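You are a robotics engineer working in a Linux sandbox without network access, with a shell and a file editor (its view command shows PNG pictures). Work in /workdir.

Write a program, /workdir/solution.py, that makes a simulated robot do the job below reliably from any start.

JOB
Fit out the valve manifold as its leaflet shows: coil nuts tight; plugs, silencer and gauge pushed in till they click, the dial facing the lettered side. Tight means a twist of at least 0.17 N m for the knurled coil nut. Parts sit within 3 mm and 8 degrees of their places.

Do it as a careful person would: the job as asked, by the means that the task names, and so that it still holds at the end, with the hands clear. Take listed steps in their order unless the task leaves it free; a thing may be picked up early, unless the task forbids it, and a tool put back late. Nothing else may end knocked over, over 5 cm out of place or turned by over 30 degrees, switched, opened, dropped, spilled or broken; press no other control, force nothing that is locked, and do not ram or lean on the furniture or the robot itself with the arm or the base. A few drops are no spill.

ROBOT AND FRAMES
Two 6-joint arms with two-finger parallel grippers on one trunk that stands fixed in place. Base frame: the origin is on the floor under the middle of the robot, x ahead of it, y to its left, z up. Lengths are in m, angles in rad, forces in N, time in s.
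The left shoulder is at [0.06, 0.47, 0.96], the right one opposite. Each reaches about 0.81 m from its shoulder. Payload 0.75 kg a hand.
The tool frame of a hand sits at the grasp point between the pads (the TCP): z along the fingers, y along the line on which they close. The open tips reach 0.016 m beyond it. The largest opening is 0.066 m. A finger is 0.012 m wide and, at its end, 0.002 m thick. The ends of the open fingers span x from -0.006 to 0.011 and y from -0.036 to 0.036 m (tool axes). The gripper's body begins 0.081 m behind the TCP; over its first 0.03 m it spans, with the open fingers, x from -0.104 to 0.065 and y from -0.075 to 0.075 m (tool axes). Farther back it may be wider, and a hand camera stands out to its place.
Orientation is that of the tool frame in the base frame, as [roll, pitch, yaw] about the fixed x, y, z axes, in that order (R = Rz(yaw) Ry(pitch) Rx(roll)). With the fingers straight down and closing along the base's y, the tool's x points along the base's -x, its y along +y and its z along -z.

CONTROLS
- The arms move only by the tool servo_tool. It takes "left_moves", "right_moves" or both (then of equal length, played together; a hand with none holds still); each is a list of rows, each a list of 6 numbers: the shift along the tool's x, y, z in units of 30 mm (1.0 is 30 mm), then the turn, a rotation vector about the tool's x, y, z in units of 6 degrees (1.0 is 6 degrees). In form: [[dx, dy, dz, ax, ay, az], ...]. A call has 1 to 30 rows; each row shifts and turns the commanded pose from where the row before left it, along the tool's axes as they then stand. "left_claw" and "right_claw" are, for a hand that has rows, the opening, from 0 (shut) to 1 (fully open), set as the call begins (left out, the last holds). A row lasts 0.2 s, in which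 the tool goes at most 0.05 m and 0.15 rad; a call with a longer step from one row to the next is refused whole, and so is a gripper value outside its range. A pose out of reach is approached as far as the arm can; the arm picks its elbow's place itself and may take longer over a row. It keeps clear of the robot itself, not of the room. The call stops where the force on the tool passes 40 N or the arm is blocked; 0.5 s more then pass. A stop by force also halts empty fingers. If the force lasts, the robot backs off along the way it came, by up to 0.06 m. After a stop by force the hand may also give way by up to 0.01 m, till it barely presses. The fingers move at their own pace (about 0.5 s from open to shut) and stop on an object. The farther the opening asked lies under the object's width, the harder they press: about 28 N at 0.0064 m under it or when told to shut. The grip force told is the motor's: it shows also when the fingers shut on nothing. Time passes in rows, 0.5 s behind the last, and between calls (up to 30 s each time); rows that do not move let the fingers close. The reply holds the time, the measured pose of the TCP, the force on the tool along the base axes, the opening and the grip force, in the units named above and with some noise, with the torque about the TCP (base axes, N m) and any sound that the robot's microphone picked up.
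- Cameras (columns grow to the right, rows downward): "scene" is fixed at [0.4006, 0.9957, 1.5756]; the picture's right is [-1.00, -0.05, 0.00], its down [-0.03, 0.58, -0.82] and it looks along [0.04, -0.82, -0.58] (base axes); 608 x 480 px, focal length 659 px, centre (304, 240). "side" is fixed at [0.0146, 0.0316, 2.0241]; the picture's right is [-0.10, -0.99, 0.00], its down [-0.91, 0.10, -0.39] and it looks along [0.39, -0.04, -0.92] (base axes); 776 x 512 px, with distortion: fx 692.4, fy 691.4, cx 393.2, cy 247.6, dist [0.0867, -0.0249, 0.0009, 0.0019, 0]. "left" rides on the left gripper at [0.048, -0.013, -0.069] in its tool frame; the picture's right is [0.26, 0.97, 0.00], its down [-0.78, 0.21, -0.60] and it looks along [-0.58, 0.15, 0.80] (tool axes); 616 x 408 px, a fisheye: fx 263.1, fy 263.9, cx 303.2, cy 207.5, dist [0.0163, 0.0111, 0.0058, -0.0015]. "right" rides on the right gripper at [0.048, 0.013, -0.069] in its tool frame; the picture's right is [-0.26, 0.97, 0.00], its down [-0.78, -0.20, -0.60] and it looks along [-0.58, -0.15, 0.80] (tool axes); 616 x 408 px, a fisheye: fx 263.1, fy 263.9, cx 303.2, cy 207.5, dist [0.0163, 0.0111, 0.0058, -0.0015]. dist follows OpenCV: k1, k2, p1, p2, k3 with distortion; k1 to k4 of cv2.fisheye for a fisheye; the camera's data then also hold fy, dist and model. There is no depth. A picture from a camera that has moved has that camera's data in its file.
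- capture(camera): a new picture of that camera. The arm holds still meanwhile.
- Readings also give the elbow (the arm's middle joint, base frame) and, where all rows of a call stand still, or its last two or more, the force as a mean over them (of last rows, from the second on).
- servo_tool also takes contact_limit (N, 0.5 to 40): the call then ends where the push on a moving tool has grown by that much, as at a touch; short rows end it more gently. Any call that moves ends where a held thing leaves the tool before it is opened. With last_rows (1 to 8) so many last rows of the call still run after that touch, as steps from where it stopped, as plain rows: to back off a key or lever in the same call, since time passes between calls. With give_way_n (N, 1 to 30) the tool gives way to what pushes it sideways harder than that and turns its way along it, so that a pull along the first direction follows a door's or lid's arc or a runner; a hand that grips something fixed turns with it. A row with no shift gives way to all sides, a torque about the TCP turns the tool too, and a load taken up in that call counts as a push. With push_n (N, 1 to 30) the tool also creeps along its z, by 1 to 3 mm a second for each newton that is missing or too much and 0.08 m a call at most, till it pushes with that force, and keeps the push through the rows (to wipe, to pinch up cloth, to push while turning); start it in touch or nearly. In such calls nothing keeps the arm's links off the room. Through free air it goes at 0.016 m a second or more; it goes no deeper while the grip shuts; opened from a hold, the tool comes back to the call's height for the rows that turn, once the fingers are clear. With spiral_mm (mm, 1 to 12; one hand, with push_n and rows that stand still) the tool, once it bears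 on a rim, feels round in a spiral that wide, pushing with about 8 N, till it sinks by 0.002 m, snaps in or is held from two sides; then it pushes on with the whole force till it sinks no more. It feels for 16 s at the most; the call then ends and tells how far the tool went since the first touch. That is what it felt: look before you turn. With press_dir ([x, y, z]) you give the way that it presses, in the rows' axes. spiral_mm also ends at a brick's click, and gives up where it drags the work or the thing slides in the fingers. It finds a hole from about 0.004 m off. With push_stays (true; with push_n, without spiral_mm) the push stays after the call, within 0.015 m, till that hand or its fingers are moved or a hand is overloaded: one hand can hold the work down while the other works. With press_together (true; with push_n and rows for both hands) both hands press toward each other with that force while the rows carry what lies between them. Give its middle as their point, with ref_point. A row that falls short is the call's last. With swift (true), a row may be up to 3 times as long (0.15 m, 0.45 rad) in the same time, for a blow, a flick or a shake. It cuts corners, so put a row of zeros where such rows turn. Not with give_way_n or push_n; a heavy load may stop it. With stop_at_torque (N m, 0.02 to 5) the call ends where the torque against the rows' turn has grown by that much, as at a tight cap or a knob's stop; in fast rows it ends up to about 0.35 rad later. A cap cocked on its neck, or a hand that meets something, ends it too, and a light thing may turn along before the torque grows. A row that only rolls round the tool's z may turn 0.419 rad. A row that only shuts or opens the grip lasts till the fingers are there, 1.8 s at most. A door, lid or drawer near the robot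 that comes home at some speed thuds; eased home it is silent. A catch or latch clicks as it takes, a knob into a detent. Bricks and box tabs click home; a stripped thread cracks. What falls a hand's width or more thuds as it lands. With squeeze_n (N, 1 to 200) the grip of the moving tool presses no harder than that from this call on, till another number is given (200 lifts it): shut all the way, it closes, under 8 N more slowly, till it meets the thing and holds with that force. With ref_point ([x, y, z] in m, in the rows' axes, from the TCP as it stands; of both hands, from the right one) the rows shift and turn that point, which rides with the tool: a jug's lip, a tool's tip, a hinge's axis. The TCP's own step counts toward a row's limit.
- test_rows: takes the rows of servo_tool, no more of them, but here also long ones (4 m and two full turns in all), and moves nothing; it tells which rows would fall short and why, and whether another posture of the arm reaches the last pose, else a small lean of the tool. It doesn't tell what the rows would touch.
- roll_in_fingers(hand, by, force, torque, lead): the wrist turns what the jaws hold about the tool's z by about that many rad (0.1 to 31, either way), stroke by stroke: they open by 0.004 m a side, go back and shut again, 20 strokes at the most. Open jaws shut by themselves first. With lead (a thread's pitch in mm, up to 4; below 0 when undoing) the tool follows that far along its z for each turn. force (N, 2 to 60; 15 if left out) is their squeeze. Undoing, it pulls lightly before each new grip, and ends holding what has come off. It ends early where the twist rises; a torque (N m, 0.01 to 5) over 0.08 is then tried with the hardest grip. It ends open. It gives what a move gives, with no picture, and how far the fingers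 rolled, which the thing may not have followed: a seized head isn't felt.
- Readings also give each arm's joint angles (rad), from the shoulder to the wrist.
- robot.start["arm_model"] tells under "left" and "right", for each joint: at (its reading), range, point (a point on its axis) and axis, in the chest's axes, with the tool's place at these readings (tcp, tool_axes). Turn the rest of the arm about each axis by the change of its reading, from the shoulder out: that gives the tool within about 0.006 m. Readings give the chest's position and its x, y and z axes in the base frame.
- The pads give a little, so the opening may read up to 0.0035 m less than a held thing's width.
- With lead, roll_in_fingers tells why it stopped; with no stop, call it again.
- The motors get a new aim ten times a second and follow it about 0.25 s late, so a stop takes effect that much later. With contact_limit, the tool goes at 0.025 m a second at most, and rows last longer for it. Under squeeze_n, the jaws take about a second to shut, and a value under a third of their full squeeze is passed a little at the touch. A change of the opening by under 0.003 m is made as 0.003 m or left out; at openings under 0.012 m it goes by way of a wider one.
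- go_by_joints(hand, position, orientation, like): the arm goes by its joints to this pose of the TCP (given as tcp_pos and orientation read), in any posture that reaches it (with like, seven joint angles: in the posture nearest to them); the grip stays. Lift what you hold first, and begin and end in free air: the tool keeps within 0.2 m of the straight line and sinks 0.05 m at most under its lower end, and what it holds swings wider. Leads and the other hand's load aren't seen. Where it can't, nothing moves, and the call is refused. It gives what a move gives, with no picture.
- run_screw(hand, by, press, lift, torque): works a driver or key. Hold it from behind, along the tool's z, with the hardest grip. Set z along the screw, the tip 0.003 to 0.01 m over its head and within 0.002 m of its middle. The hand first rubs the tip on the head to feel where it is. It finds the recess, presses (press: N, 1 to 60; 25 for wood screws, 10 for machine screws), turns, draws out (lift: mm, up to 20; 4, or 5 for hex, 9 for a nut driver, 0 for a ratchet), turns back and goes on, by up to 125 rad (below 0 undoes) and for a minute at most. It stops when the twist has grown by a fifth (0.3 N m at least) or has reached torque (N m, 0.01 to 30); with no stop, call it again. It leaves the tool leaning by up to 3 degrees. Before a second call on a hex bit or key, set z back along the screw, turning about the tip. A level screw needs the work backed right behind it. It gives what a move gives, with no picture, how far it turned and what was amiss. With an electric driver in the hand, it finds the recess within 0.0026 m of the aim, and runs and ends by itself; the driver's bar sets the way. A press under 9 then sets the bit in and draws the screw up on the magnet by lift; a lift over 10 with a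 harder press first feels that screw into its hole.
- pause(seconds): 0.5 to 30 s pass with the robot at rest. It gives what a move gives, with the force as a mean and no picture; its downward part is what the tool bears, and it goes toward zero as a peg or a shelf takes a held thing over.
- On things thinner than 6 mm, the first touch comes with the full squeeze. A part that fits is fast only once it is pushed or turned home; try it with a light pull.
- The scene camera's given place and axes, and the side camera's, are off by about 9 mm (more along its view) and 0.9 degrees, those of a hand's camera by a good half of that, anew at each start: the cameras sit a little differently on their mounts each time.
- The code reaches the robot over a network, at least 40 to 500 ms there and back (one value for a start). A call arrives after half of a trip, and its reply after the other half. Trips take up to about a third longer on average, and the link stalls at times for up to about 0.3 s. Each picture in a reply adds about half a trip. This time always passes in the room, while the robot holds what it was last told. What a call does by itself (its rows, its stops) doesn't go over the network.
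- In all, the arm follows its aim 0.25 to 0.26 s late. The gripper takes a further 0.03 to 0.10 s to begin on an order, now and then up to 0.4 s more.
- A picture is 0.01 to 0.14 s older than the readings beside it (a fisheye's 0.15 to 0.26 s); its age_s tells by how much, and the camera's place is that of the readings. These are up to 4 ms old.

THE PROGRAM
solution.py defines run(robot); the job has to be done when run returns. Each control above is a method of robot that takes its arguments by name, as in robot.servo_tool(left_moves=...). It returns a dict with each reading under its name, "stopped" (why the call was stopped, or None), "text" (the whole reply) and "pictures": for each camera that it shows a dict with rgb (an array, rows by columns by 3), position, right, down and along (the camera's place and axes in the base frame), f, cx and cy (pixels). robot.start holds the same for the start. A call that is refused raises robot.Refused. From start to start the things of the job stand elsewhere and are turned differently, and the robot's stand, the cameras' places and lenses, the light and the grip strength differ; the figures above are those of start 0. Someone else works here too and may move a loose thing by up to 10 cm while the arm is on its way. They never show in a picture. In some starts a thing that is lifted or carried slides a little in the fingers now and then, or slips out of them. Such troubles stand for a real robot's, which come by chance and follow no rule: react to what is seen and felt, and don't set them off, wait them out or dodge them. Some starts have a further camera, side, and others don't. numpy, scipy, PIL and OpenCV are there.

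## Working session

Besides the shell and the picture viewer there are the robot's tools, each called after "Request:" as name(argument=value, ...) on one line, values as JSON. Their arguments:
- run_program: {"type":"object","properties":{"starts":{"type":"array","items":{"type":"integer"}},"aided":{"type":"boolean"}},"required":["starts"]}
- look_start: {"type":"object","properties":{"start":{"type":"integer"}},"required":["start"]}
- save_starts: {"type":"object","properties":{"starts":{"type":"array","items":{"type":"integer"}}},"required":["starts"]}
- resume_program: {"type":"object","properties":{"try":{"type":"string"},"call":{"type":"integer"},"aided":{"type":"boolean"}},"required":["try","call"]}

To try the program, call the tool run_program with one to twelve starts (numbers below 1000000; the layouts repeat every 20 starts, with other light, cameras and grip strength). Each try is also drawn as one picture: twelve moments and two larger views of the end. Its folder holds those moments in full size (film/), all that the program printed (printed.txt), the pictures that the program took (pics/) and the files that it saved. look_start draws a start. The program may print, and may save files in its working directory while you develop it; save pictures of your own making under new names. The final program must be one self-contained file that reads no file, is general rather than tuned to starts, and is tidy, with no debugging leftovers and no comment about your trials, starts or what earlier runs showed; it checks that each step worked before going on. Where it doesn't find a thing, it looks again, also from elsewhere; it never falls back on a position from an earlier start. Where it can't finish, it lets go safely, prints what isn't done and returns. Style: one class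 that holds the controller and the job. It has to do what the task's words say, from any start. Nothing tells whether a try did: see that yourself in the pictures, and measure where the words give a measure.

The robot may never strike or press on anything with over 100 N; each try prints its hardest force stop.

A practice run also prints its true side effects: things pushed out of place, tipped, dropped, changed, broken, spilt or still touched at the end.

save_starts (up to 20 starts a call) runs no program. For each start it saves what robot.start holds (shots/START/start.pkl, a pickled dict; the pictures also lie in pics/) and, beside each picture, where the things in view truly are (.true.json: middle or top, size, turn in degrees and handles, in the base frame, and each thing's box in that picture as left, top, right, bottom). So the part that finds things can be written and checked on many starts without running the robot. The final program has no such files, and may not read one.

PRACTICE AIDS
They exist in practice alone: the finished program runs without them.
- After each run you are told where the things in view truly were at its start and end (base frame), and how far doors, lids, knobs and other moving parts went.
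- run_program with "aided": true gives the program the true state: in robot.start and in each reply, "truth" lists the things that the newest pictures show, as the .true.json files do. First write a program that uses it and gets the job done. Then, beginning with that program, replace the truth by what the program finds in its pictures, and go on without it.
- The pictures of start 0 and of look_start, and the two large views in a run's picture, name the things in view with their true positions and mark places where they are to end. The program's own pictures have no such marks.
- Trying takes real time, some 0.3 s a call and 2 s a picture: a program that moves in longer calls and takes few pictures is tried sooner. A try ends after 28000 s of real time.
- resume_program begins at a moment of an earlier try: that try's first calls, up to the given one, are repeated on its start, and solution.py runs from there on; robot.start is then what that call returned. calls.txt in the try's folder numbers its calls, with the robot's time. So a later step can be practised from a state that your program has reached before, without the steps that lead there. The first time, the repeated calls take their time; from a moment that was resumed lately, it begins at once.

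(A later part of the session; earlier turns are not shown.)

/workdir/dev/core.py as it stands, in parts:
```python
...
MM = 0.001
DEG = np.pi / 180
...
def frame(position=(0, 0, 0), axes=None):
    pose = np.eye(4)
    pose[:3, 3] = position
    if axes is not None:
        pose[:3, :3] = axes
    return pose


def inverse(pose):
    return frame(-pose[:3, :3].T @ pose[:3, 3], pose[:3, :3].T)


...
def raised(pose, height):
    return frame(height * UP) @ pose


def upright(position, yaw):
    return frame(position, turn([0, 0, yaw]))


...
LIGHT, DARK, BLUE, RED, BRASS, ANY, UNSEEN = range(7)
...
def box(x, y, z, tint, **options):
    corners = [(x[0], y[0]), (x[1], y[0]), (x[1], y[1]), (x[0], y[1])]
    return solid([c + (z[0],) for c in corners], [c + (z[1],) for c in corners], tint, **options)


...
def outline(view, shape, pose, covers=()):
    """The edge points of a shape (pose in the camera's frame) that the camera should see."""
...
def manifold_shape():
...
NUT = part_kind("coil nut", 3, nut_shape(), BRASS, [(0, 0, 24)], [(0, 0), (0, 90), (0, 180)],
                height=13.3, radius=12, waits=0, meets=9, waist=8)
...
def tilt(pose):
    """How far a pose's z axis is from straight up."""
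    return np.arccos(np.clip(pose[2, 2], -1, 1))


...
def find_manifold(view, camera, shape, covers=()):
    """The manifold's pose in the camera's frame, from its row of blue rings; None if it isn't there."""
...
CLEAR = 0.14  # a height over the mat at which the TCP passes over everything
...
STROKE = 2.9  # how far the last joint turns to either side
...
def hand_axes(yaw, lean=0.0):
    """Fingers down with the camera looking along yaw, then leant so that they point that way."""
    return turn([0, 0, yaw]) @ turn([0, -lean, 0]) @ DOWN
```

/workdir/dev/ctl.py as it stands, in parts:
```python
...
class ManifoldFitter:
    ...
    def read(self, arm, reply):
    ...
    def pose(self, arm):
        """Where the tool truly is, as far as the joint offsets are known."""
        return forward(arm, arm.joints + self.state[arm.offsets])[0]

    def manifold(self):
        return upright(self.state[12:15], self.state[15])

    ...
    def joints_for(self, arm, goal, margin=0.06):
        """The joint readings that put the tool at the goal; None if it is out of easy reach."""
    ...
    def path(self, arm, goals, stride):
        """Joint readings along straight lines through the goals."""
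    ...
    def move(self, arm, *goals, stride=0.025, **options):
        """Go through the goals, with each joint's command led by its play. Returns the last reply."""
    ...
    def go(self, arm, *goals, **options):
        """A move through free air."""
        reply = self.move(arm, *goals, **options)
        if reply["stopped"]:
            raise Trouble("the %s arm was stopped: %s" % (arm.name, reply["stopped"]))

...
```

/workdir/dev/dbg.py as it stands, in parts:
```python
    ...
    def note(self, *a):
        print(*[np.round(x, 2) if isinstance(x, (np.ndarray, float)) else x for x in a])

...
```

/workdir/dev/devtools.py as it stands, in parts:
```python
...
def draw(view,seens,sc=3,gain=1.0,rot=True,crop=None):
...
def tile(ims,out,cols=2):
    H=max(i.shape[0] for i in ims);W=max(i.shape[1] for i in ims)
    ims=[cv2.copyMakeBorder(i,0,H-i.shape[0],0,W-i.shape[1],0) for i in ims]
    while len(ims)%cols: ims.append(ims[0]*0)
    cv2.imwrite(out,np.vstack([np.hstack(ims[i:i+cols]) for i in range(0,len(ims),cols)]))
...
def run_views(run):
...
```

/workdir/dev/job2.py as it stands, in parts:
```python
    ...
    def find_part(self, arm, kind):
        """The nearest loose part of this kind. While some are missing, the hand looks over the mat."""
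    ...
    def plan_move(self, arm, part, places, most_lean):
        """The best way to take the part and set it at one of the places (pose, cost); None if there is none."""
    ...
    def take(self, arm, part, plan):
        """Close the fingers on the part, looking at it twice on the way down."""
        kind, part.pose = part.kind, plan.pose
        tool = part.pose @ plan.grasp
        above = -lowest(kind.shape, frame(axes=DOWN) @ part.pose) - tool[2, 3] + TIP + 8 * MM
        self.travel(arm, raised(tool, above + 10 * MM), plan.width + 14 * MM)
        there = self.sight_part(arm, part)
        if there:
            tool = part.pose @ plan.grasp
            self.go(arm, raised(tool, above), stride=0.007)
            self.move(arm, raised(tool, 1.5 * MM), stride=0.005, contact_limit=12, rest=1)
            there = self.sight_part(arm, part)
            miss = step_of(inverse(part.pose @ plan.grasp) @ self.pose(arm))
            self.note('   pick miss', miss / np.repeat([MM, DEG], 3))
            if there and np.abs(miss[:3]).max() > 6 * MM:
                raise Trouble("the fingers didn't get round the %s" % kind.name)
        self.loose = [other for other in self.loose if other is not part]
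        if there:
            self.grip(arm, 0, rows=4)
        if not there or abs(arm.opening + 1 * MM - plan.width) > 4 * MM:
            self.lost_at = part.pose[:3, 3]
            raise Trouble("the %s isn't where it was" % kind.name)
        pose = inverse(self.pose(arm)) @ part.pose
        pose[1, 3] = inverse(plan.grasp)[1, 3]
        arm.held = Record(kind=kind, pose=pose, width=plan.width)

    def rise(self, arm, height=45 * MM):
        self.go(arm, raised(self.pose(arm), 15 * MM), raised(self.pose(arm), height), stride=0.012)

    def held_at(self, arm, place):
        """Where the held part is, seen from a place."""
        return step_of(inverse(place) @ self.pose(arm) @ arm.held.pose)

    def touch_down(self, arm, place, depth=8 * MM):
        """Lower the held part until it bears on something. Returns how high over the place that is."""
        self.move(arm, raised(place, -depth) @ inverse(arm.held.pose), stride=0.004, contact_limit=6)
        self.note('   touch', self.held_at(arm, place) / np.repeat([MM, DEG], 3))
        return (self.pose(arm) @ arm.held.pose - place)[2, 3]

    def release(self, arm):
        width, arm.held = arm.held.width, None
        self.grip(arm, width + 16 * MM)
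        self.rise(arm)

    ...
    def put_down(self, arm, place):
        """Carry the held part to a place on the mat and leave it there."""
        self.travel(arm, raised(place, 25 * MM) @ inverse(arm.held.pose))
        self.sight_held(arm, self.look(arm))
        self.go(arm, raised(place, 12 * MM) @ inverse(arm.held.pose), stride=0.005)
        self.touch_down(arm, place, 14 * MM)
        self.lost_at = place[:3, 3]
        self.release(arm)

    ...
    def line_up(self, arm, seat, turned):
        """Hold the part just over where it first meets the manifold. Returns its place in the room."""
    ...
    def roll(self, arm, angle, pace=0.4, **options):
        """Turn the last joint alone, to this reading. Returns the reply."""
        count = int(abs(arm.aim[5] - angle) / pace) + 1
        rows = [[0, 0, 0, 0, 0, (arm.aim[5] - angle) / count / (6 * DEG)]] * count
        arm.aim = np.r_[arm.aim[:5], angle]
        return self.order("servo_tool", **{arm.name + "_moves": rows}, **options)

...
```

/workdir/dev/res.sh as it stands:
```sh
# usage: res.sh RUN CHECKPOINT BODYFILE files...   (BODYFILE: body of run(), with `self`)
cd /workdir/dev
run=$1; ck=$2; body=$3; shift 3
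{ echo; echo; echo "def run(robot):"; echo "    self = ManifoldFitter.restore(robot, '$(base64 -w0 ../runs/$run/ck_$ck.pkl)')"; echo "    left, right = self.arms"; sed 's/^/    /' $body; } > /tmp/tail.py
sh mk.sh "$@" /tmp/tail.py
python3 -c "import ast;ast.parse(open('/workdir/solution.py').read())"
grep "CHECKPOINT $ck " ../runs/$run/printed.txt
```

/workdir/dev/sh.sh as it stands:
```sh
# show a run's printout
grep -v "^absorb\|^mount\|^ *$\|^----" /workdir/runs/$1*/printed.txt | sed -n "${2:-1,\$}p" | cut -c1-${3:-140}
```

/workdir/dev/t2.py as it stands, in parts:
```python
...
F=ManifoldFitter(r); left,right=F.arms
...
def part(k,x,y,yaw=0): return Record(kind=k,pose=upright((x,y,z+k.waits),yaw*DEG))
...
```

View /tmp/m.png

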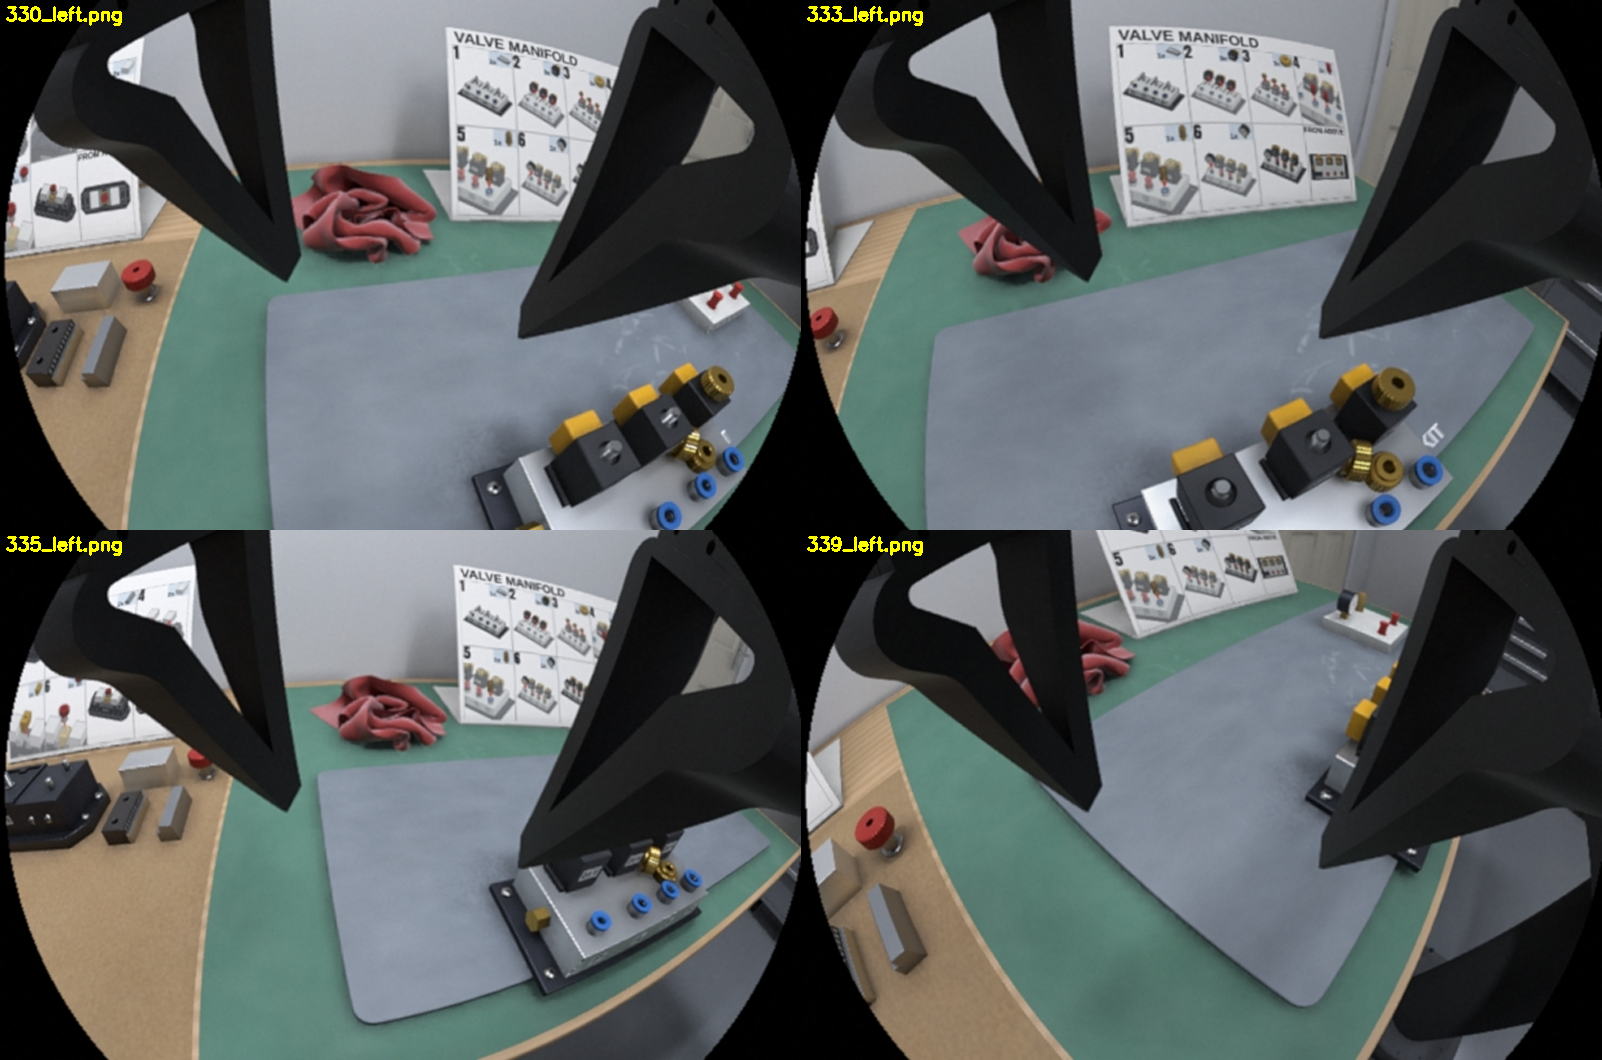

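```bash
cd /workdir/dev; cat > t3.py <<'E'
from t2 import *
L0=list(F.loose)
for y in (0.07,0.09,0.11,0.13):
  for x in (0.405,):
    F.loose=list(L0); F.fitted=[]
    F.state[12:]=(x,y,z,0)
    h=frame(np.array([-30,-69,60])*MM,hand_axes(np.pi/2,35*DEG)); g=F.manifold()@h; hv=g@frame((0,0,-40*MM))
    print('y',y,'right hold',[None if j is None else round(j[2],2) for j in (F.joints_for(right,g),F.joints_for(right,hv),F.joints_for(right,raised(hv,z+CLEAR-hv[2,3])))])
    for i,seat in enumerate(F.seats[:6]):
        kind=seat.kind; p=min([p for p in F.loose if p.kind is kind],key=lambda part: np.linalg.norm(part.pose[:2, 3] - F.state[12:14]))
        turns = np.arange(24) * 15 * DEG if kind.round else (0,)
        plan=F.plan_move(left,p,[(F.manifold() @ seat.pose @ upright((0, 0, 0), yaw), 0) for yaw in turns],(3 if kind is NUT else 52)*DEG)
        print('  ',seat.name,plan and ('cost %.1f lean %.0f'%(plan.cost,180-tilt(plan.grasp)/DEG),F.joints_for(left,plan.pose@plan.grasp)[[2,5]],F.joints_for(left,plan.end@plan.grasp)[[2,5]]))
        F.loose=[q for q in F.loose if q is not p]; F.fitted.append(seat)
for y in (-0.065,-0.085,-0.10,-0.12):
  for x in (0.425,0.405):
    F.loose=list(L0[6:]); F.fitted=F.seats[:6]
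    F.state[12:]=(x,y,z,0)
    h=frame(np.array([-30,69,60])*MM,hand_axes(-np.pi/2,35*DEG)); g=F.manifold()@h; hv=g@frame((0,0,-40*MM))
    print('x y',x,y,'left hold',[None if j is None else round(j[2],2) for j in (F.joints_for(left,g),F.joints_for(left,hv),F.joints_for(left,raised(hv,z+CLEAR-hv[2,3])))],end=' ')
    for i,seat in enumerate(F.seats[6:]):
        kind=seat.kind; p=min([p for p in F.loose if p.kind is kind],key=lambda part: np.linalg.norm(part.pose[:2, 3] - F.state[12:14]))
        turns = np.arange(24) * 15 * DEG if kind.round else (0,)
        plan=F.plan_move(right,p,[(F.manifold() @ seat.pose @ upright((0, 0, 0), yaw), 0) for yaw in turns],(3 if kind is NUT else 52)*DEG)
        print(plan and '%.1f/%.2f/%.1f'%(plan.cost,F.joints_for(right,plan.end@plan.grasp)[2],F.joints_for(right,plan.pose@plan.grasp)[5]),end=' ')
        F.loose=[q for q in F.loose if q is not p]; F.fitted=F.fitted+[seat]
    print()
E
python3 t3.py; sh sh.sh 026 '1,106' 130 | grep -v "^fit\|miss \[" | tail -42
```

```text
y 0.07 right hold [np.float64(1.53), np.float64(1.61), np.float64(1.57)]
   coil 1 ('cost 16.7 lean 20', array([ 0.92, -1.04]), array([1.1 , 1.15]))
   coil 2 ('cost 3.9 lean 0', array([0.78, 0.36]), array([1.09, 0.83]))
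   coil 3 ('cost 5.1 lean 0', array([1.04, 1.61]), array([1.36, 0.75]))
   coil nut 1 ('cost 6.8 lean 0', array([ 1.07, -2.47]), array([0.63, 0.11]))
   coil nut 2 ('cost 4.3 lean 0', array([1.33, 0.05]), array([1.06, 0.04]))
   coil nut 3 ('cost 4.4 lean 0', array([ 1.52, -0.07]), array([ 1.33, -0.03]))
y 0.09 right hold [np.float64(1.45), np.float64(1.53), np.float64(1.5)]
   coil 1 ('cost 16.7 lean 20', array([ 0.92, -1.04]), array([1.22, 1.15]))
   coil 2 ('cost 3.9 lean 0', array([0.78, 0.36]), array([1.19, 0.8 ]))
   coil 3 ('cost 5.1 lean 0', array([1.04, 1.61]), array([1.43, 0.72]))
   coil nut 1 ('cost 6.8 lean 0', array([ 1.07, -2.47]), array([0.82, 0.09]))
   coil nut 2 ('cost 6.1 lean 0', array([ 1.33, -1.79]), array([1.17, 0.02]))
   coil nut 3 ('cost 4.4 lean 0', array([ 1.52, -0.07]), array([ 1.41, -0.06]))
y 0.11 right hold [np.float64(1.36), np.float64(1.45), np.float64(1.41)]
   coil 1 ('cost 16.8 lean 20', array([ 0.92, -1.04]), array([1.32, 1.15]))
   coil 2 ('cost 3.9 lean 0', array([0.78, 0.36]), array([1.29, 0.77]))
   coil 3 ('cost 5.0 lean 0', array([1.04, 1.61]), array([1.5 , 0.69]))
   coil nut 1 ('cost 6.8 lean 0', array([ 1.07, -2.47]), array([0.97, 0.06]))
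   coil nut 2 ('cost 6.0 lean 0', array([ 1.33, -1.79]), array([ 1.27, -0.01]))
   coil nut 3 ('cost 4.4 lean 0', array([ 1.52, -0.07]), array([ 1.49, -0.09]))
y 0.13 right hold [np.float64(1.26), np.float64(1.36), np.float64(1.32)]
   coil 1 ('cost 16.8 lean 20', array([ 0.92, -1.04]), array([1.42, 1.14]))
   coil 2 ('cost 3.8 lean 0', array([0.78, 0.36]), array([1.37, 0.75]))
   coil 3 ('cost 5.0 lean 0', array([1.04, 1.61]), array([1.57, 0.66]))
   coil nut 1 ('cost 6.8 lean 0', array([ 1.07, -2.47]), array([1.09, 0.04]))
   coil nut 2 ('cost 6.6 lean 0', array([ 1.33, -2.31]), array([ 1.35, -0.04]))
   coil nut 3 ('cost 4.4 lean 0', array([ 1.52, -0.07]), array([ 1.55, -0.13]))
x y 0.425 -0.065 left hold [np.float64(1.48), np.float64(1.55), np.float64(1.52)] 1.6/1.11/-0.0 1.7/1.33/0.1 0.3/1.50/0.1 1.4/0.74/0.5 
x y 0.405 -0.065 left hold [np.float64(1.55), np.float64(1.63), np.float64(1.59)] 1.6/1.20/-0.0 1.7/1.41/0.1 0.4/1.57/0.1 1.4/0.87/0.5 
x y 0.425 -0.085 left hold [np.float64(1.39), np.float64(1.48), np.float64(1.44)] 1.6/1.22/-0.0 1.6/1.42/0.1 0.6/1.58/0.1 1.4/0.91/0.5 
x y 0.405 -0.085 left hold [np.float64(1.47), np.float64(1.55), np.float64(1.52)] 1.6/1.30/-0.0 1.7/1.49/0.1 0.3/1.65/0.1 1.4/1.01/0.5 
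x y 0.425 -0.1 left hold [np.float64(1.33), np.float64(1.42), np.float64(1.38)] 1.6/1.30/-0.0 1.6/1.48/0.1 0.5/1.63/0.1 1.4/1.02/0.5 
x y 0.405 -0.1 left hold [np.float64(1.4), np.float64(1.49), np.float64(1.45)] 1.6/1.37/-0.0 1.7/1.55/0.1 0.3/1.70/0.1 1.4/1.11/0.5 
x y 0.425 -0.12 left hold [np.float64(1.23), np.float64(1.33), np.float64(1.29)] 1.6/1.39/-0.0 1.6/1.55/0.1 0.5/1.69/0.1 1.3/1.14/0.5 
x y 0.405 -0.12 left hold [np.float64(1.31), np.float64(1.41), np.float64(1.37)] 1.6/1.46/-0.0 1.6/1.63/0.1 0.5/1.76/0.1 1.4/1.22/0.5 
 #30[72] r servo 2 claw=0.00 p [ 519.1 -100.8  803.4] F [-15 -11   7] w 18.3 g 33 Tz -0.17 
 #31[74] l servo 6  p [519.4  37.7 804. ] F [10  0 -7] w 14.7 g 34 Tz 0.37 
 #31[74] r servo 6  p [ 518.8 -100.6  803.8] F [21  5 -5] w 18.3 g 33 Tz -0.14 
 #32[76] l servo 6  p [495.5  37.9 803.9] F [ 27 -11  -6] w 14.7 g 33 Tz -0.22 
 #32[76] r servo 6  p [ 494.3 -100.7  804. ] F [24  6 -5] w 18.3 g 33 Tz 0.32 
 #33[78] l servo 6  p [471.   38.1 804. ] F [ 25 -10  -5] w 14.7 g 33 Tz -0.23 
 #33[78] r servo 6  p [ 470.2 -100.5  804. ] F [22  7 -6] w 18.3 g 33 Tz 0.26 
 #34[80] l servo 6  p [447.8  37.8 803.9] F [23 -9 -6] w 14.7 g 33 Tz -0.28 
 #34[80] r servo 6  p [ 446.5 -100.8  804.1] F [22  6 -6] w 18.3 g 33 Tz 0.26 
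 #35[82] l servo 6  p [422.8  38.  803.6] F [23 -8 -6] w 14.7 g 33 Tz -0.19 
 #35[82] r servo 6  p [ 421.9 -101.2  804.1] F [20  5 -6] w 18.3 g 33 Tz 0.35 
 #36[84] l servo 6  p [399.8  38.1 803.6] F [21 -8 -6] w 14.7 g 33 Tz -0.25 
 #36[84] r servo 6  p [ 398.5 -101.1  804.4] F [20  6 -5] w 18.3 g 33 Tz 0.29 
 #37[86] l servo 6  p [374.9  38.6 803.8] F [20 -6 -6] w 14.7 g 34 Tz -0.19 
 #37[86] r servo 6  p [ 373.7 -100.2  804.4] F [18  4 -6] w 18.3 g 33 Tz 0.16 
 #38[87] l servo 6  p [374.5  38.7 803.8] F [20 -6 -6] w 14.7 g 34 Tz -0.09 
 #38[87] r servo 6  p [ 373.3 -100.2  804.4] F [17  4 -7] w 18.3 g 33 Tz 0.09 
 #39[89] l servo 3  p [374.5  38.5 803.8] F [-2  3 -2] w 14.7 g 33 Tz -0.12 
 #39[89] r servo 3  p [ 373.3 -100.3  804.3] F [-2  1 -4] w 18.3 g 32 Tz -0.14 
 #40[91] l servo 6  p [374.7  39.  803.8] F [  7 -15  -7] w 14.7 g 33 Tz -0.18 
 #40[91] r servo 6  p [373.5 -99.8 804.2] F [-10 -18   7] w 18.3 g 33 Tz -0.22 
 #41[93] l servo 6  p [376.1  56.7 803.8] F [ 11 -21  -7] w 14.7 g 33 Tz -0.33 
 #41[93] r servo 6  p [373.2 -81.5 803.8] F [-11 -22   6] w 18.3 g 33 Tz -0.16 
 #42[95] l servo 6  p [375.6  78.9 804.1] F [  9 -19  -8] w 14.7 g 33 Tz -0.01 
 #42[95] r servo 6  p [372.4 -59.2 803.6] F [-11 -21   6] w 18.3 g 33 Tz -0.26 
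 #43[97] l servo 6  p [376.7  98.  804.6] F [ 12 -19  -8] w 14.7 g 33 Tz -0.13 
 #43[97] r servo 6  p [373.2 -40.  803.4] F [-11 -22   8] w 18.3 g 33 Tz -0.15 
 #44[99] l servo 6  p [376.5 119.4 804.8] F [ 11 -19  -9] w 14.7 g 33 Tz -0.09 
 #44[99] r servo 6  p [373.2 -18.7 803.3] F [-11 -22   6] w 18.3 g 33 Tz -0.37 
 #45[101] l servo 6  p [376.5 138.9 805. ] F [ 12 -18  -8] w 14.7 g 33 Tz -0.03 
 #45[101] r servo 6  p [373.6   1.2 803.1] F [-12 -25   8] w 18.3 g 33 Tz -0.31 
 #46[103] l servo 6  p [376.4 139.6 805. ] F [ 14 -18  -7] w 14.7 g 33 Tz -0.28 
 #46[103] r servo 6  p [373.5   1.7 803.2] F [-11 -23   7] w 18.3 g 33 Tz -0.28 
 #47[104] l servo 3  p [376.4 139.4 805.1] F [2 3 0] w 14.7 g 33 Tz -0.27 
 #47[104] r servo 3  p [373.6   1.5 803.2] F [-6 -6 -2] w 18.3 g 33 Tz -0.36 
 #48[105] l servo 2 claw=0.52 p [376.5 137.5 805.7] F [2 0 0] w 33.6 g 0 Tz -0.21 
 #49[106] l servo 2  p [375.3 160.4 835. ] F [ 9 -6 -6] w 33.6 g 0 Tz 0.19 
 #50[108] r servo 2 claw=0.52 p [373.6   1.7 803.4] F [-1 -2  0] w 34.5 g 0 Tz 0.07 
 #51[109] r servo 2  p [373.4 -19.9 835.5] F [ 8  9 -4] w 34.5 g 0 Tz -0.21 
 #52[110] l servo 2 claw=0.52 p [374.4 161.5 835.4] F [ 7 -5 -7] w 33.6 g 0 Tz 0.19 
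 #54[116] r servo 20  p [ 360.1 -422.   993.6] F [ 1  0 -5] w 34.5 g 0 Tz -0.01 
CHECKPOINT L call 54 clock 6657
```

```bash
cd /workdir/dev; python3 - <<'E'
s=open('job2.py').read()
s=s.replace('''            self.go(arm, raised(tool, above), stride=0.007)
            self.move(arm, raised(tool, 1.5 * MM), stride=0.005, contact_limit=12, rest=1)
''','''            self.go(arm, raised(tool, above), raised(tool, 1.5 * MM), stride=0.005, rest=1)
''')
old=s[s.index("    def touch_down("):s.index("    def release(")]
new='''    def lower(self, arm, place, height):
        """Lower the held part to a height over a place; the soft arm presses it on whatever it meets.
        Returns the height that it gets to."""
        self.move(arm, raised(place, height) @ inverse(arm.held.pose), stride=0.004, rest=1)
        self.note('   touch', self.held_at(arm, place) / np.repeat([MM, DEG], 3))
        return (self.pose(arm) @ arm.held.pose - place)[2, 3]

'''
s=s.replace(old,new)
s=s.replace('''        self.go(arm, raised(place, 12 * MM) @ inverse(arm.held.pose), stride=0.005)
        self.touch_down(arm, place, 14 * MM)
''','''        self.lower(arm, place, -4 * MM)
''')
open('job2.py','w').write(s)
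E
cat > b.py <<'E'
seat=self.seats[4]; kind=NUT; arm=left
part=self.find_part(arm,kind)
places=[(self.manifold() @ seat.pose @ upright((0, 0, 0), yaw), 0) for yaw in np.arange(24)*15*DEG]
plan=self.plan_move(arm,part,places,3*DEG)
turned = inverse(self.manifold()) @ plan.end
self.take(arm,part,plan); self.rise(arm)
for off in ((0,0),(1.5,0),(0,-2.2),(-3,0),(0,3.5)):
    place=self.line_up(arm,seat,turned)
    aim=place@frame(np.r_[off,0]*MM)
    print('OFFSET',off)
    self.lower(arm,aim,2*MM)
    print('  at',self.held_at(arm,place)[:3]*1000)
    j=arm.joints[5]
    self.roll(arm,-STROKE)
    print('  rolled',(self.pose(arm)@arm.held.pose-place)[:3,3]*1000)
    self.move(arm,raised(self.pose(arm),12*MM),stride=0.004,rest=1)
    h=(self.pose(arm)@arm.held.pose-place)[:3,3]*1000
    print('  pulled',h)
    self.roll(arm,j+1.5)
    self.roll(arm,j)
    self.rise(arm,25*MM)
    print('  out',(self.pose(arm)@arm.held.pose-place)[:3,3]*1000)
E
sh res.sh 026_start23 coil3 b.py job1.py job2.py
```

```text
CHECKPOINT coil3 call 120 clock 6815
```

Request:
resume_program(try="026_start23", call=120)

```text
start 23: the program ran to its end; ended at 372 s after 68 calls; force stops 0; side effects: vm nut2 is still touched; picture: runs/027_start23/film.png
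truly, at the start (base frame, m): solenoid coil middle [0.572, 0.267, 0.766], turned -20.0 degrees; solenoid coil middle [0.577, 0.193, 0.766], turned -98.0 degrees; solenoid coil middle [0.571, 0.121, 0.766], turned -170.0 degrees; knurled coil nut middle [0.49, 0.26, 0.755], turned -90.0 degrees; knurled coil nut middle [0.49, 0.194, 0.755], turned -90.0 degrees; knurled coil nut middle [0.49, 0.128, 0.755], turned -90.0 degrees; pressure gauge middle [0.59, -0.21, 0.787], turned -90.0 degrees; blanking plug middle [0.52, -0.21, 0.772], turned -90.0 degrees; blanking plug middle [0.52, -0.29, 0.772], turned -90.0 degrees; bronze silencer middle [0.59, -0.29, 0.78], turned -90.0 degrees; valve kit board middle [0.52, -0.03, 0.754], turned -90.0 degrees; valve manifold middle [0.55, -0.03, 0.79], turned -90.0 degrees
truly, at the end (base frame, m): solenoid coil middle [0.434, 0.125, 0.806], turned -91.0 degrees; solenoid coil middle [0.433, 0.068, 0.806], turned -93.0 degrees; solenoid coil middle [0.433, 0.013, 0.806], turned -91.0 degrees; knurled coil nut middle [0.49, 0.261, 0.755], turned -90.0 degrees; knurled coil nut middle [0.49, 0.195, 0.755], turned -90.0 degrees; knurled coil nut middle [0.43, 0.072, 0.868], turned 44.0 degrees; pressure gauge middle [0.59, -0.209, 0.787], turned -90.0 degrees; blanking plug middle [0.52, -0.209, 0.772], turned -90.0 degrees; blanking plug middle [0.519, -0.289, 0.772], turned -90.0 degrees; bronze silencer middle [0.589, -0.289, 0.78], turned -90.0 degrees; valve manifold middle [0.405, 0.069, 0.79], turned -91.0 degrees; valve kit board middle [0.52, -0.029, 0.754], turned -90.0 degrees; towel middle [0.796, 0.195, 0.759], its own corners [[0.779, 0.186, 0.741], [0.737, 0.111, 0.752], [0.846, 0.11, 0.741], [0.881, 0.313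, 0.741]], 25% lying open
[366] l servo 5  p [424.9  67.6 849.4] F [  4  -6 -16] w 22.2 g 33 Tz 0.05 
  pulled [-0.36628454 -0.43830178  7.21762897]
 #66[370] l servo 12  p [424.1  68.2 852.3] F [ 1 -4 -8] w 22.2 g 33 Tz 0.02 
 #67[371] l servo 4  p [427.4  72.1 852.9] F [ 3 -4 -4] w 22.2 g 33 Tz 0.03 
 #68[372] l servo 3  p [427.1  72.8 878.8] F [ 1  0 -7] w 22.2 g 33 Tz 0.02 
  out [ 2.16578348  4.64241349 36.64641241]
-------------------------------------------------------------------------------------------------------------------------------------------------------------------------------------------------------------------------------------------------------------------------------------------------------------------------------------------------------------------------------------------------------------------------------------------------------------------------------------------------------------------------------------------------------------------------------------------------------------------------------------------------------------------------------------------------------------------------------------------------------------------------------------------------------------------------------------------------------------------------------------------------------------------------------------------------------------------------------------------------------------------------------------------------------------------------------------------------------------------------------------------------------------------------------------------------------------------------------------------------------------------------------------------------------------------------------------------------------------------------------------------------------------------------------------------------------------------------------------------------------------------------------------------------------------------------------------------------------------------------------------------------------------------------------------------------------------------------------------------------------------------------------------------------------------------------------------------------------------------------------------------------------------------------------------------------------------------------------------------------------------------------------------------------------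-----------------------------------------------------------------------------------------------------------------------------
```

```bash
cd /workdir/dev; sh sh.sh 027 '1,$' 120 | grep -v "^fit\|held change\|   line" | cut -c1-100
```

```text
 #1[267] l servo 30 claw=0.58 p [492.4 126.6 793.8] F [ 2 -3  3] w 38.4 g 0 Tz 0.01 
 #2[268] l servo 1 claw=0.58 p [492.2 126.8 793. ] F [ 2 -2  4] w 38.4 g 0 Tz 0.00 
 #4[271] l servo 7  p [486.3 127.3 766.6] F [ 1 -1  4] w 38.4 g 0 Tz -0.04 
   pick miss [-2.6  -0.3   1.11  0.13 -0.09  0.29]
 #6[273] l servo 4 claw=0.00 p [485.6 127.  766. ] F [-5  4  5] w 23.4 g 33 Tz -0.01 
 #7[275] l servo 5  p [483.8 128.2 805. ] F [ 0  1 -7] w 23.4 g 33 Tz 0.00 
 #8[280] l servo 25  p [429.9  66.1 870.4] F [ 2 -2  4] w 23.4 g 33 Tz -0.02 
 #10[283] l servo 4  p [428.4  64.5 857.4] F [ 2 -2  3] w 23.4 g 33 Tz 0.00 
 #12[285] l servo 2  p [427.1  65.8 850. ] F [ 16 -16  -1] w 22.2 g 33 Tz 0.01 
 #14[287] l servo 2  p [426.9  66.  850.2] F [ 17 -19  -4] w 22.2 g 33 Tz -0.08 
OFFSET (0, 0)
 #15[288] l servo 3  p [427.3  66.1 850. ] F [ 6 -7 15] w 22.2 g 33 Tz 0.08 
   touch [ 0.18  0.22  8.11 -0.23 -0.26  0.31]
  at [0.17570523 0.22149945 8.10743169]
 #16[290] l servo 8  p [425.   67.8 847.7] F [ 3 -4 15] w 22.2 g 33 Tz 0.03 
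  rolled [ 0.70446155 -0.21123799  5.93281912]
 #17[292] l servo 5  p [424.5  67.9 848. ] F [  6  -7 -16] w 22.2 g 33 Tz 0.00 
  pulled [ 0.15828918 -0.11698289  6.22409276]
 #18[295] l servo 12  p [425.   67.9 855.7] F [ 12 -13  -3] w 22.2 g 33 Tz 0.02 
 #19[297] l servo 4  p [424.7  67.3 856.5] F [ 5 -5 -4] w 22.2 g 33 Tz 0.03 
 #20[298] l servo 3  p [425.5  67.6 885.4] F [ 0 -1 -7] w 22.2 g 33 Tz -0.04 
  out [-1.52027183  1.43529707 43.53834295]
 #21[300] l servo 4  p [427.6  65.6 874.9] F [ 3 -1  5] w 22.2 g 33 Tz 0.02 
 #23[302] l servo 5  p [426.3  65.9 856.1] F [ 0 -1  3] w 22.2 g 33 Tz 0.00 
 #25[304] l servo 2  p [425.9  66.9 852.1] F [ 11 -13  -2] w 22.2 g 33 Tz -0.06 
OFFSET (1.5, 0)
 #26[306] l servo 4  p [426.7  66.7 849.7] F [-13  12  10] w 22.2 g 33 Tz -0.01 
   touch [-1.83  0.2   8.26 -0.08  0.2   0.26]
  at [-0.33396329  0.2017854   8.26125842]
 #27[308] l servo 8  p [425.8  67.5 846.8] F [-2  1 14] w 22.2 g 33 Tz 0.06 
  rolled [ 1.20161138 -0.43557429  5.47592353]
 #28[310] l servo 5  p [425.1  67.6 847.2] F [  4  -5 -14] w 22.2 g 33 Tz 0.04 
  pulled [ 0.47685801 -0.3332898   5.86976005]
 #29[313] l servo 12  p [427.   67.5 851.8] F [ 1 -2 -5] w 22.2 g 33 Tz 0.03 
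 #30[314] l servo 4  p [428.4  67.  853.1] F [ 2 -3 -6] w 22.2 g 34 Tz 0.02 
 #31[316] l servo 3  p [428.7  66.4 880.4] F [ 0  0 -7] w 22.2 g 33 Tz 0.01 
  out [ 2.04370859 -0.03899236 38.91328284]
 #32[318] l servo 5  p [427.2  66.5 872.7] F [ 3 -2  4] w 22.2 g 33 Tz 0.01 
 #34[320] l servo 5  p [426.3  67.7 857.8] F [ 3 -2  4] w 22.2 g 33 Tz -0.01 
 #36[322] l servo 2  p [425.2  67.9 850.4] F [-4  4  2] w 22.5 g 32 Tz 0.01 
 #38[324] l servo 2  p [425.2  67.8 848.6] F [  9 -12  -2] w 22.2 g 33 Tz 0.03 
 #40[326] l servo 2  p [425.   67.9 848.7] F [ 12 -15  -3] w 22.2 g 33 Tz 0.03 
OFFSET (0, -2.2)
 #41[327] l servo 3  p [425.3  67.8 848.5] F [-6  9 11] w 22.2 g 33 Tz 0.01 
   touch [ 0.09  2.32  8.07  0.26 -0.19  0.08]
  at [0.09367048 0.12062111 8.06727158]
 #42[330] l servo 8  p [426.3  67.2 846.6] F [ 1  0 10] w 22.2 g 33 Tz 0.05 
  rolled [0.40495467 0.30686488 6.09155648]
 #43[331] l servo 5  p [424.5  67.  848. ] F [ -5   5 -18] w 22.2 g 33 Tz 0.05 
  pulled [-1.46665592  0.22025913  7.46551011]
 #44[334] l servo 12  p [425.9  65.2 855. ] F [ 4 -3 -5] w 22.2 g 33 Tz -0.01 
 #45[336] l servo 4  p [426.   64.2 856.6] F [  9 -10  -3] w 22.2 g 33 Tz -0.01 
 #46[337] l servo 3  p [427.   62.7 883.8] F [ 1  0 -7] w 22.2 g 33 Tz 0.01 
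  out [ 2.01522345 -5.37368913 43.4778014 ]
 #47[339] l servo 4  p [425.4  66.7 872.8] F [ 1 -2  3] w 22.2 g 33 Tz -0.03 
 #49[341] l servo 5  p [427.   67.2 859.6] F [ 2 -2  4] w 22.2 g 33 Tz 0.01 
 #51[343] l servo 3  p [424.7  67.8 852.8] F [ 14 -14  -2] w 22.2 g 33 Tz -0.01 
OFFSET (-3, 0)
 #52[345] l servo 4  p [425.   68.6 849.1] F [ 6 -6 15] w 22.2 g 33 Tz 0.01 
   touch [ 2.32  0.29  8.18 -0.06 -0.72  0.07]
  at [-0.68167651  0.28987291  8.17735617]
 #53[347] l servo 8  p [426.   67.6 847.5] F [ 5 -7  4] w 22.2 g 33 Tz 0.02 
  rolled [ 0.6834387  -0.31054846  6.50622716]
 #54[349] l servo 5  p [422.9  67.6 849.3] F [  0  -3 -17] w 22.2 g 33 Tz -0.02 
  pulled [-2.59370278 -0.13238453  8.34593363]
 #55[352] l servo 12  p [423.4  68.9 855. ] F [ 7 -7 -3] w 22.2 g 33 Tz 0.01 
 #56[353] l servo 4  p [423.6  69.2 855.8] F [ 2 -3 -5] w 22.2 g 33 Tz -0.02 
 #57[355] l servo 3  p [424.3  67.9 883.6] F [ 0  0 -8] w 22.2 g 33 Tz -0.02 
  out [-1.06268173  0.0451715  42.59530943]
 #58[356] l servo 4  p [426.5  66.6 871.3] F [ 2 -2  4] w 22.2 g 33 Tz -0.01 
 #60[359] l servo 4  p [426.1  67.7 860.6] F [ 2 -2  4] w 22.2 g 33 Tz 0.02 
 #62[361] l servo 3  p [424.2  68.5 854.3] F [ 11 -14  -3] w 22.2 g 33 Tz -0.03 
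OFFSET (0, 3.5)
 #63[362] l servo 4  p [424.5  69.4 850. ] F [ 3 -6 17] w 22.2 g 33 Tz -0.02 
   touch [-0.99 -3.06  7.85 -0.07 -0.35 -0.52]
  at [-0.99363986  0.44035565  7.85289694]
 #64[365] l servo 8  p [426.8  67.5 848.1] F [-4  2  3] w 22.2 g 33 Tz 0.05 
  rolled [ 1.65951681 -0.65656982  5.95636292]
 #65[366] l servo 5  p [424.9  67.6 849.4] F [  4  -6 -16] w 22.2 g 33 Tz 0.05 
  pulled [-0.36628454 -0.43830178  7.21762897]
 #66[370] l servo 12  p [424.1  68.2 852.3] F [ 1 -4 -8] w 22.2 g 33 Tz 0.02 
 #67[371] l servo 4  p [427.4  72.1 852.9] F [ 3 -4 -4] w 22.2 g 33 Tz 0.03 
 #68[372] l servo 3  p [427.1  72.8 878.8] F [ 1  0 -7] w 22.2 g 33 Tz 0.02 
  out [ 2.16578348  4.64241349 36.64641241]
```

```bash
cd /workdir/dev; cat > /tmp/h.py <<'E'
import sys; sys.path.insert(0,'/workdir/dev')
from devtools import *
V=run_views('026'); ims=[]
for v in V:
    if v.meta['i'] in (3,5,7,13,15,17,154,247) or 0:
        pass
print([(k,v.meta['i'],v.meta['arm'][0]) for k,v in enumerate(V)][:14])
for k in (1,2,5,6):
    v=V[k]; st=V[k+1].meta['state']; M=upright(st[12:15],st[15])
    f=find_manifold(v,v.pose,manifold_shape(),v.covers)
    sh=[box((-8,8),(s*87.8,s*97),(16,32),BRASS) for s in (1,-1)]
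    ims.append(draw(v,[outline(v,sh+manifold_shape()[:2],f.pose)],sc=2.5,crop=20))
tile(ims,'/tmp/m.png')
E
python3 /tmp/h.py
```

```text
[(0, 3, 'l'), (1, 5, 'l'), (2, 7, 'l'), (3, 9, 'l'), (4, 13, 'r'), (5, 15, 'r'), (6, 17, 'r'), (7, 19, 'r'), (8, 23, 'l'), (9, 26, 'r'), (10, 53, 'l'), (11, 56, 'l'), (12, 58, 'l'), (13, 61, 'l')]
```

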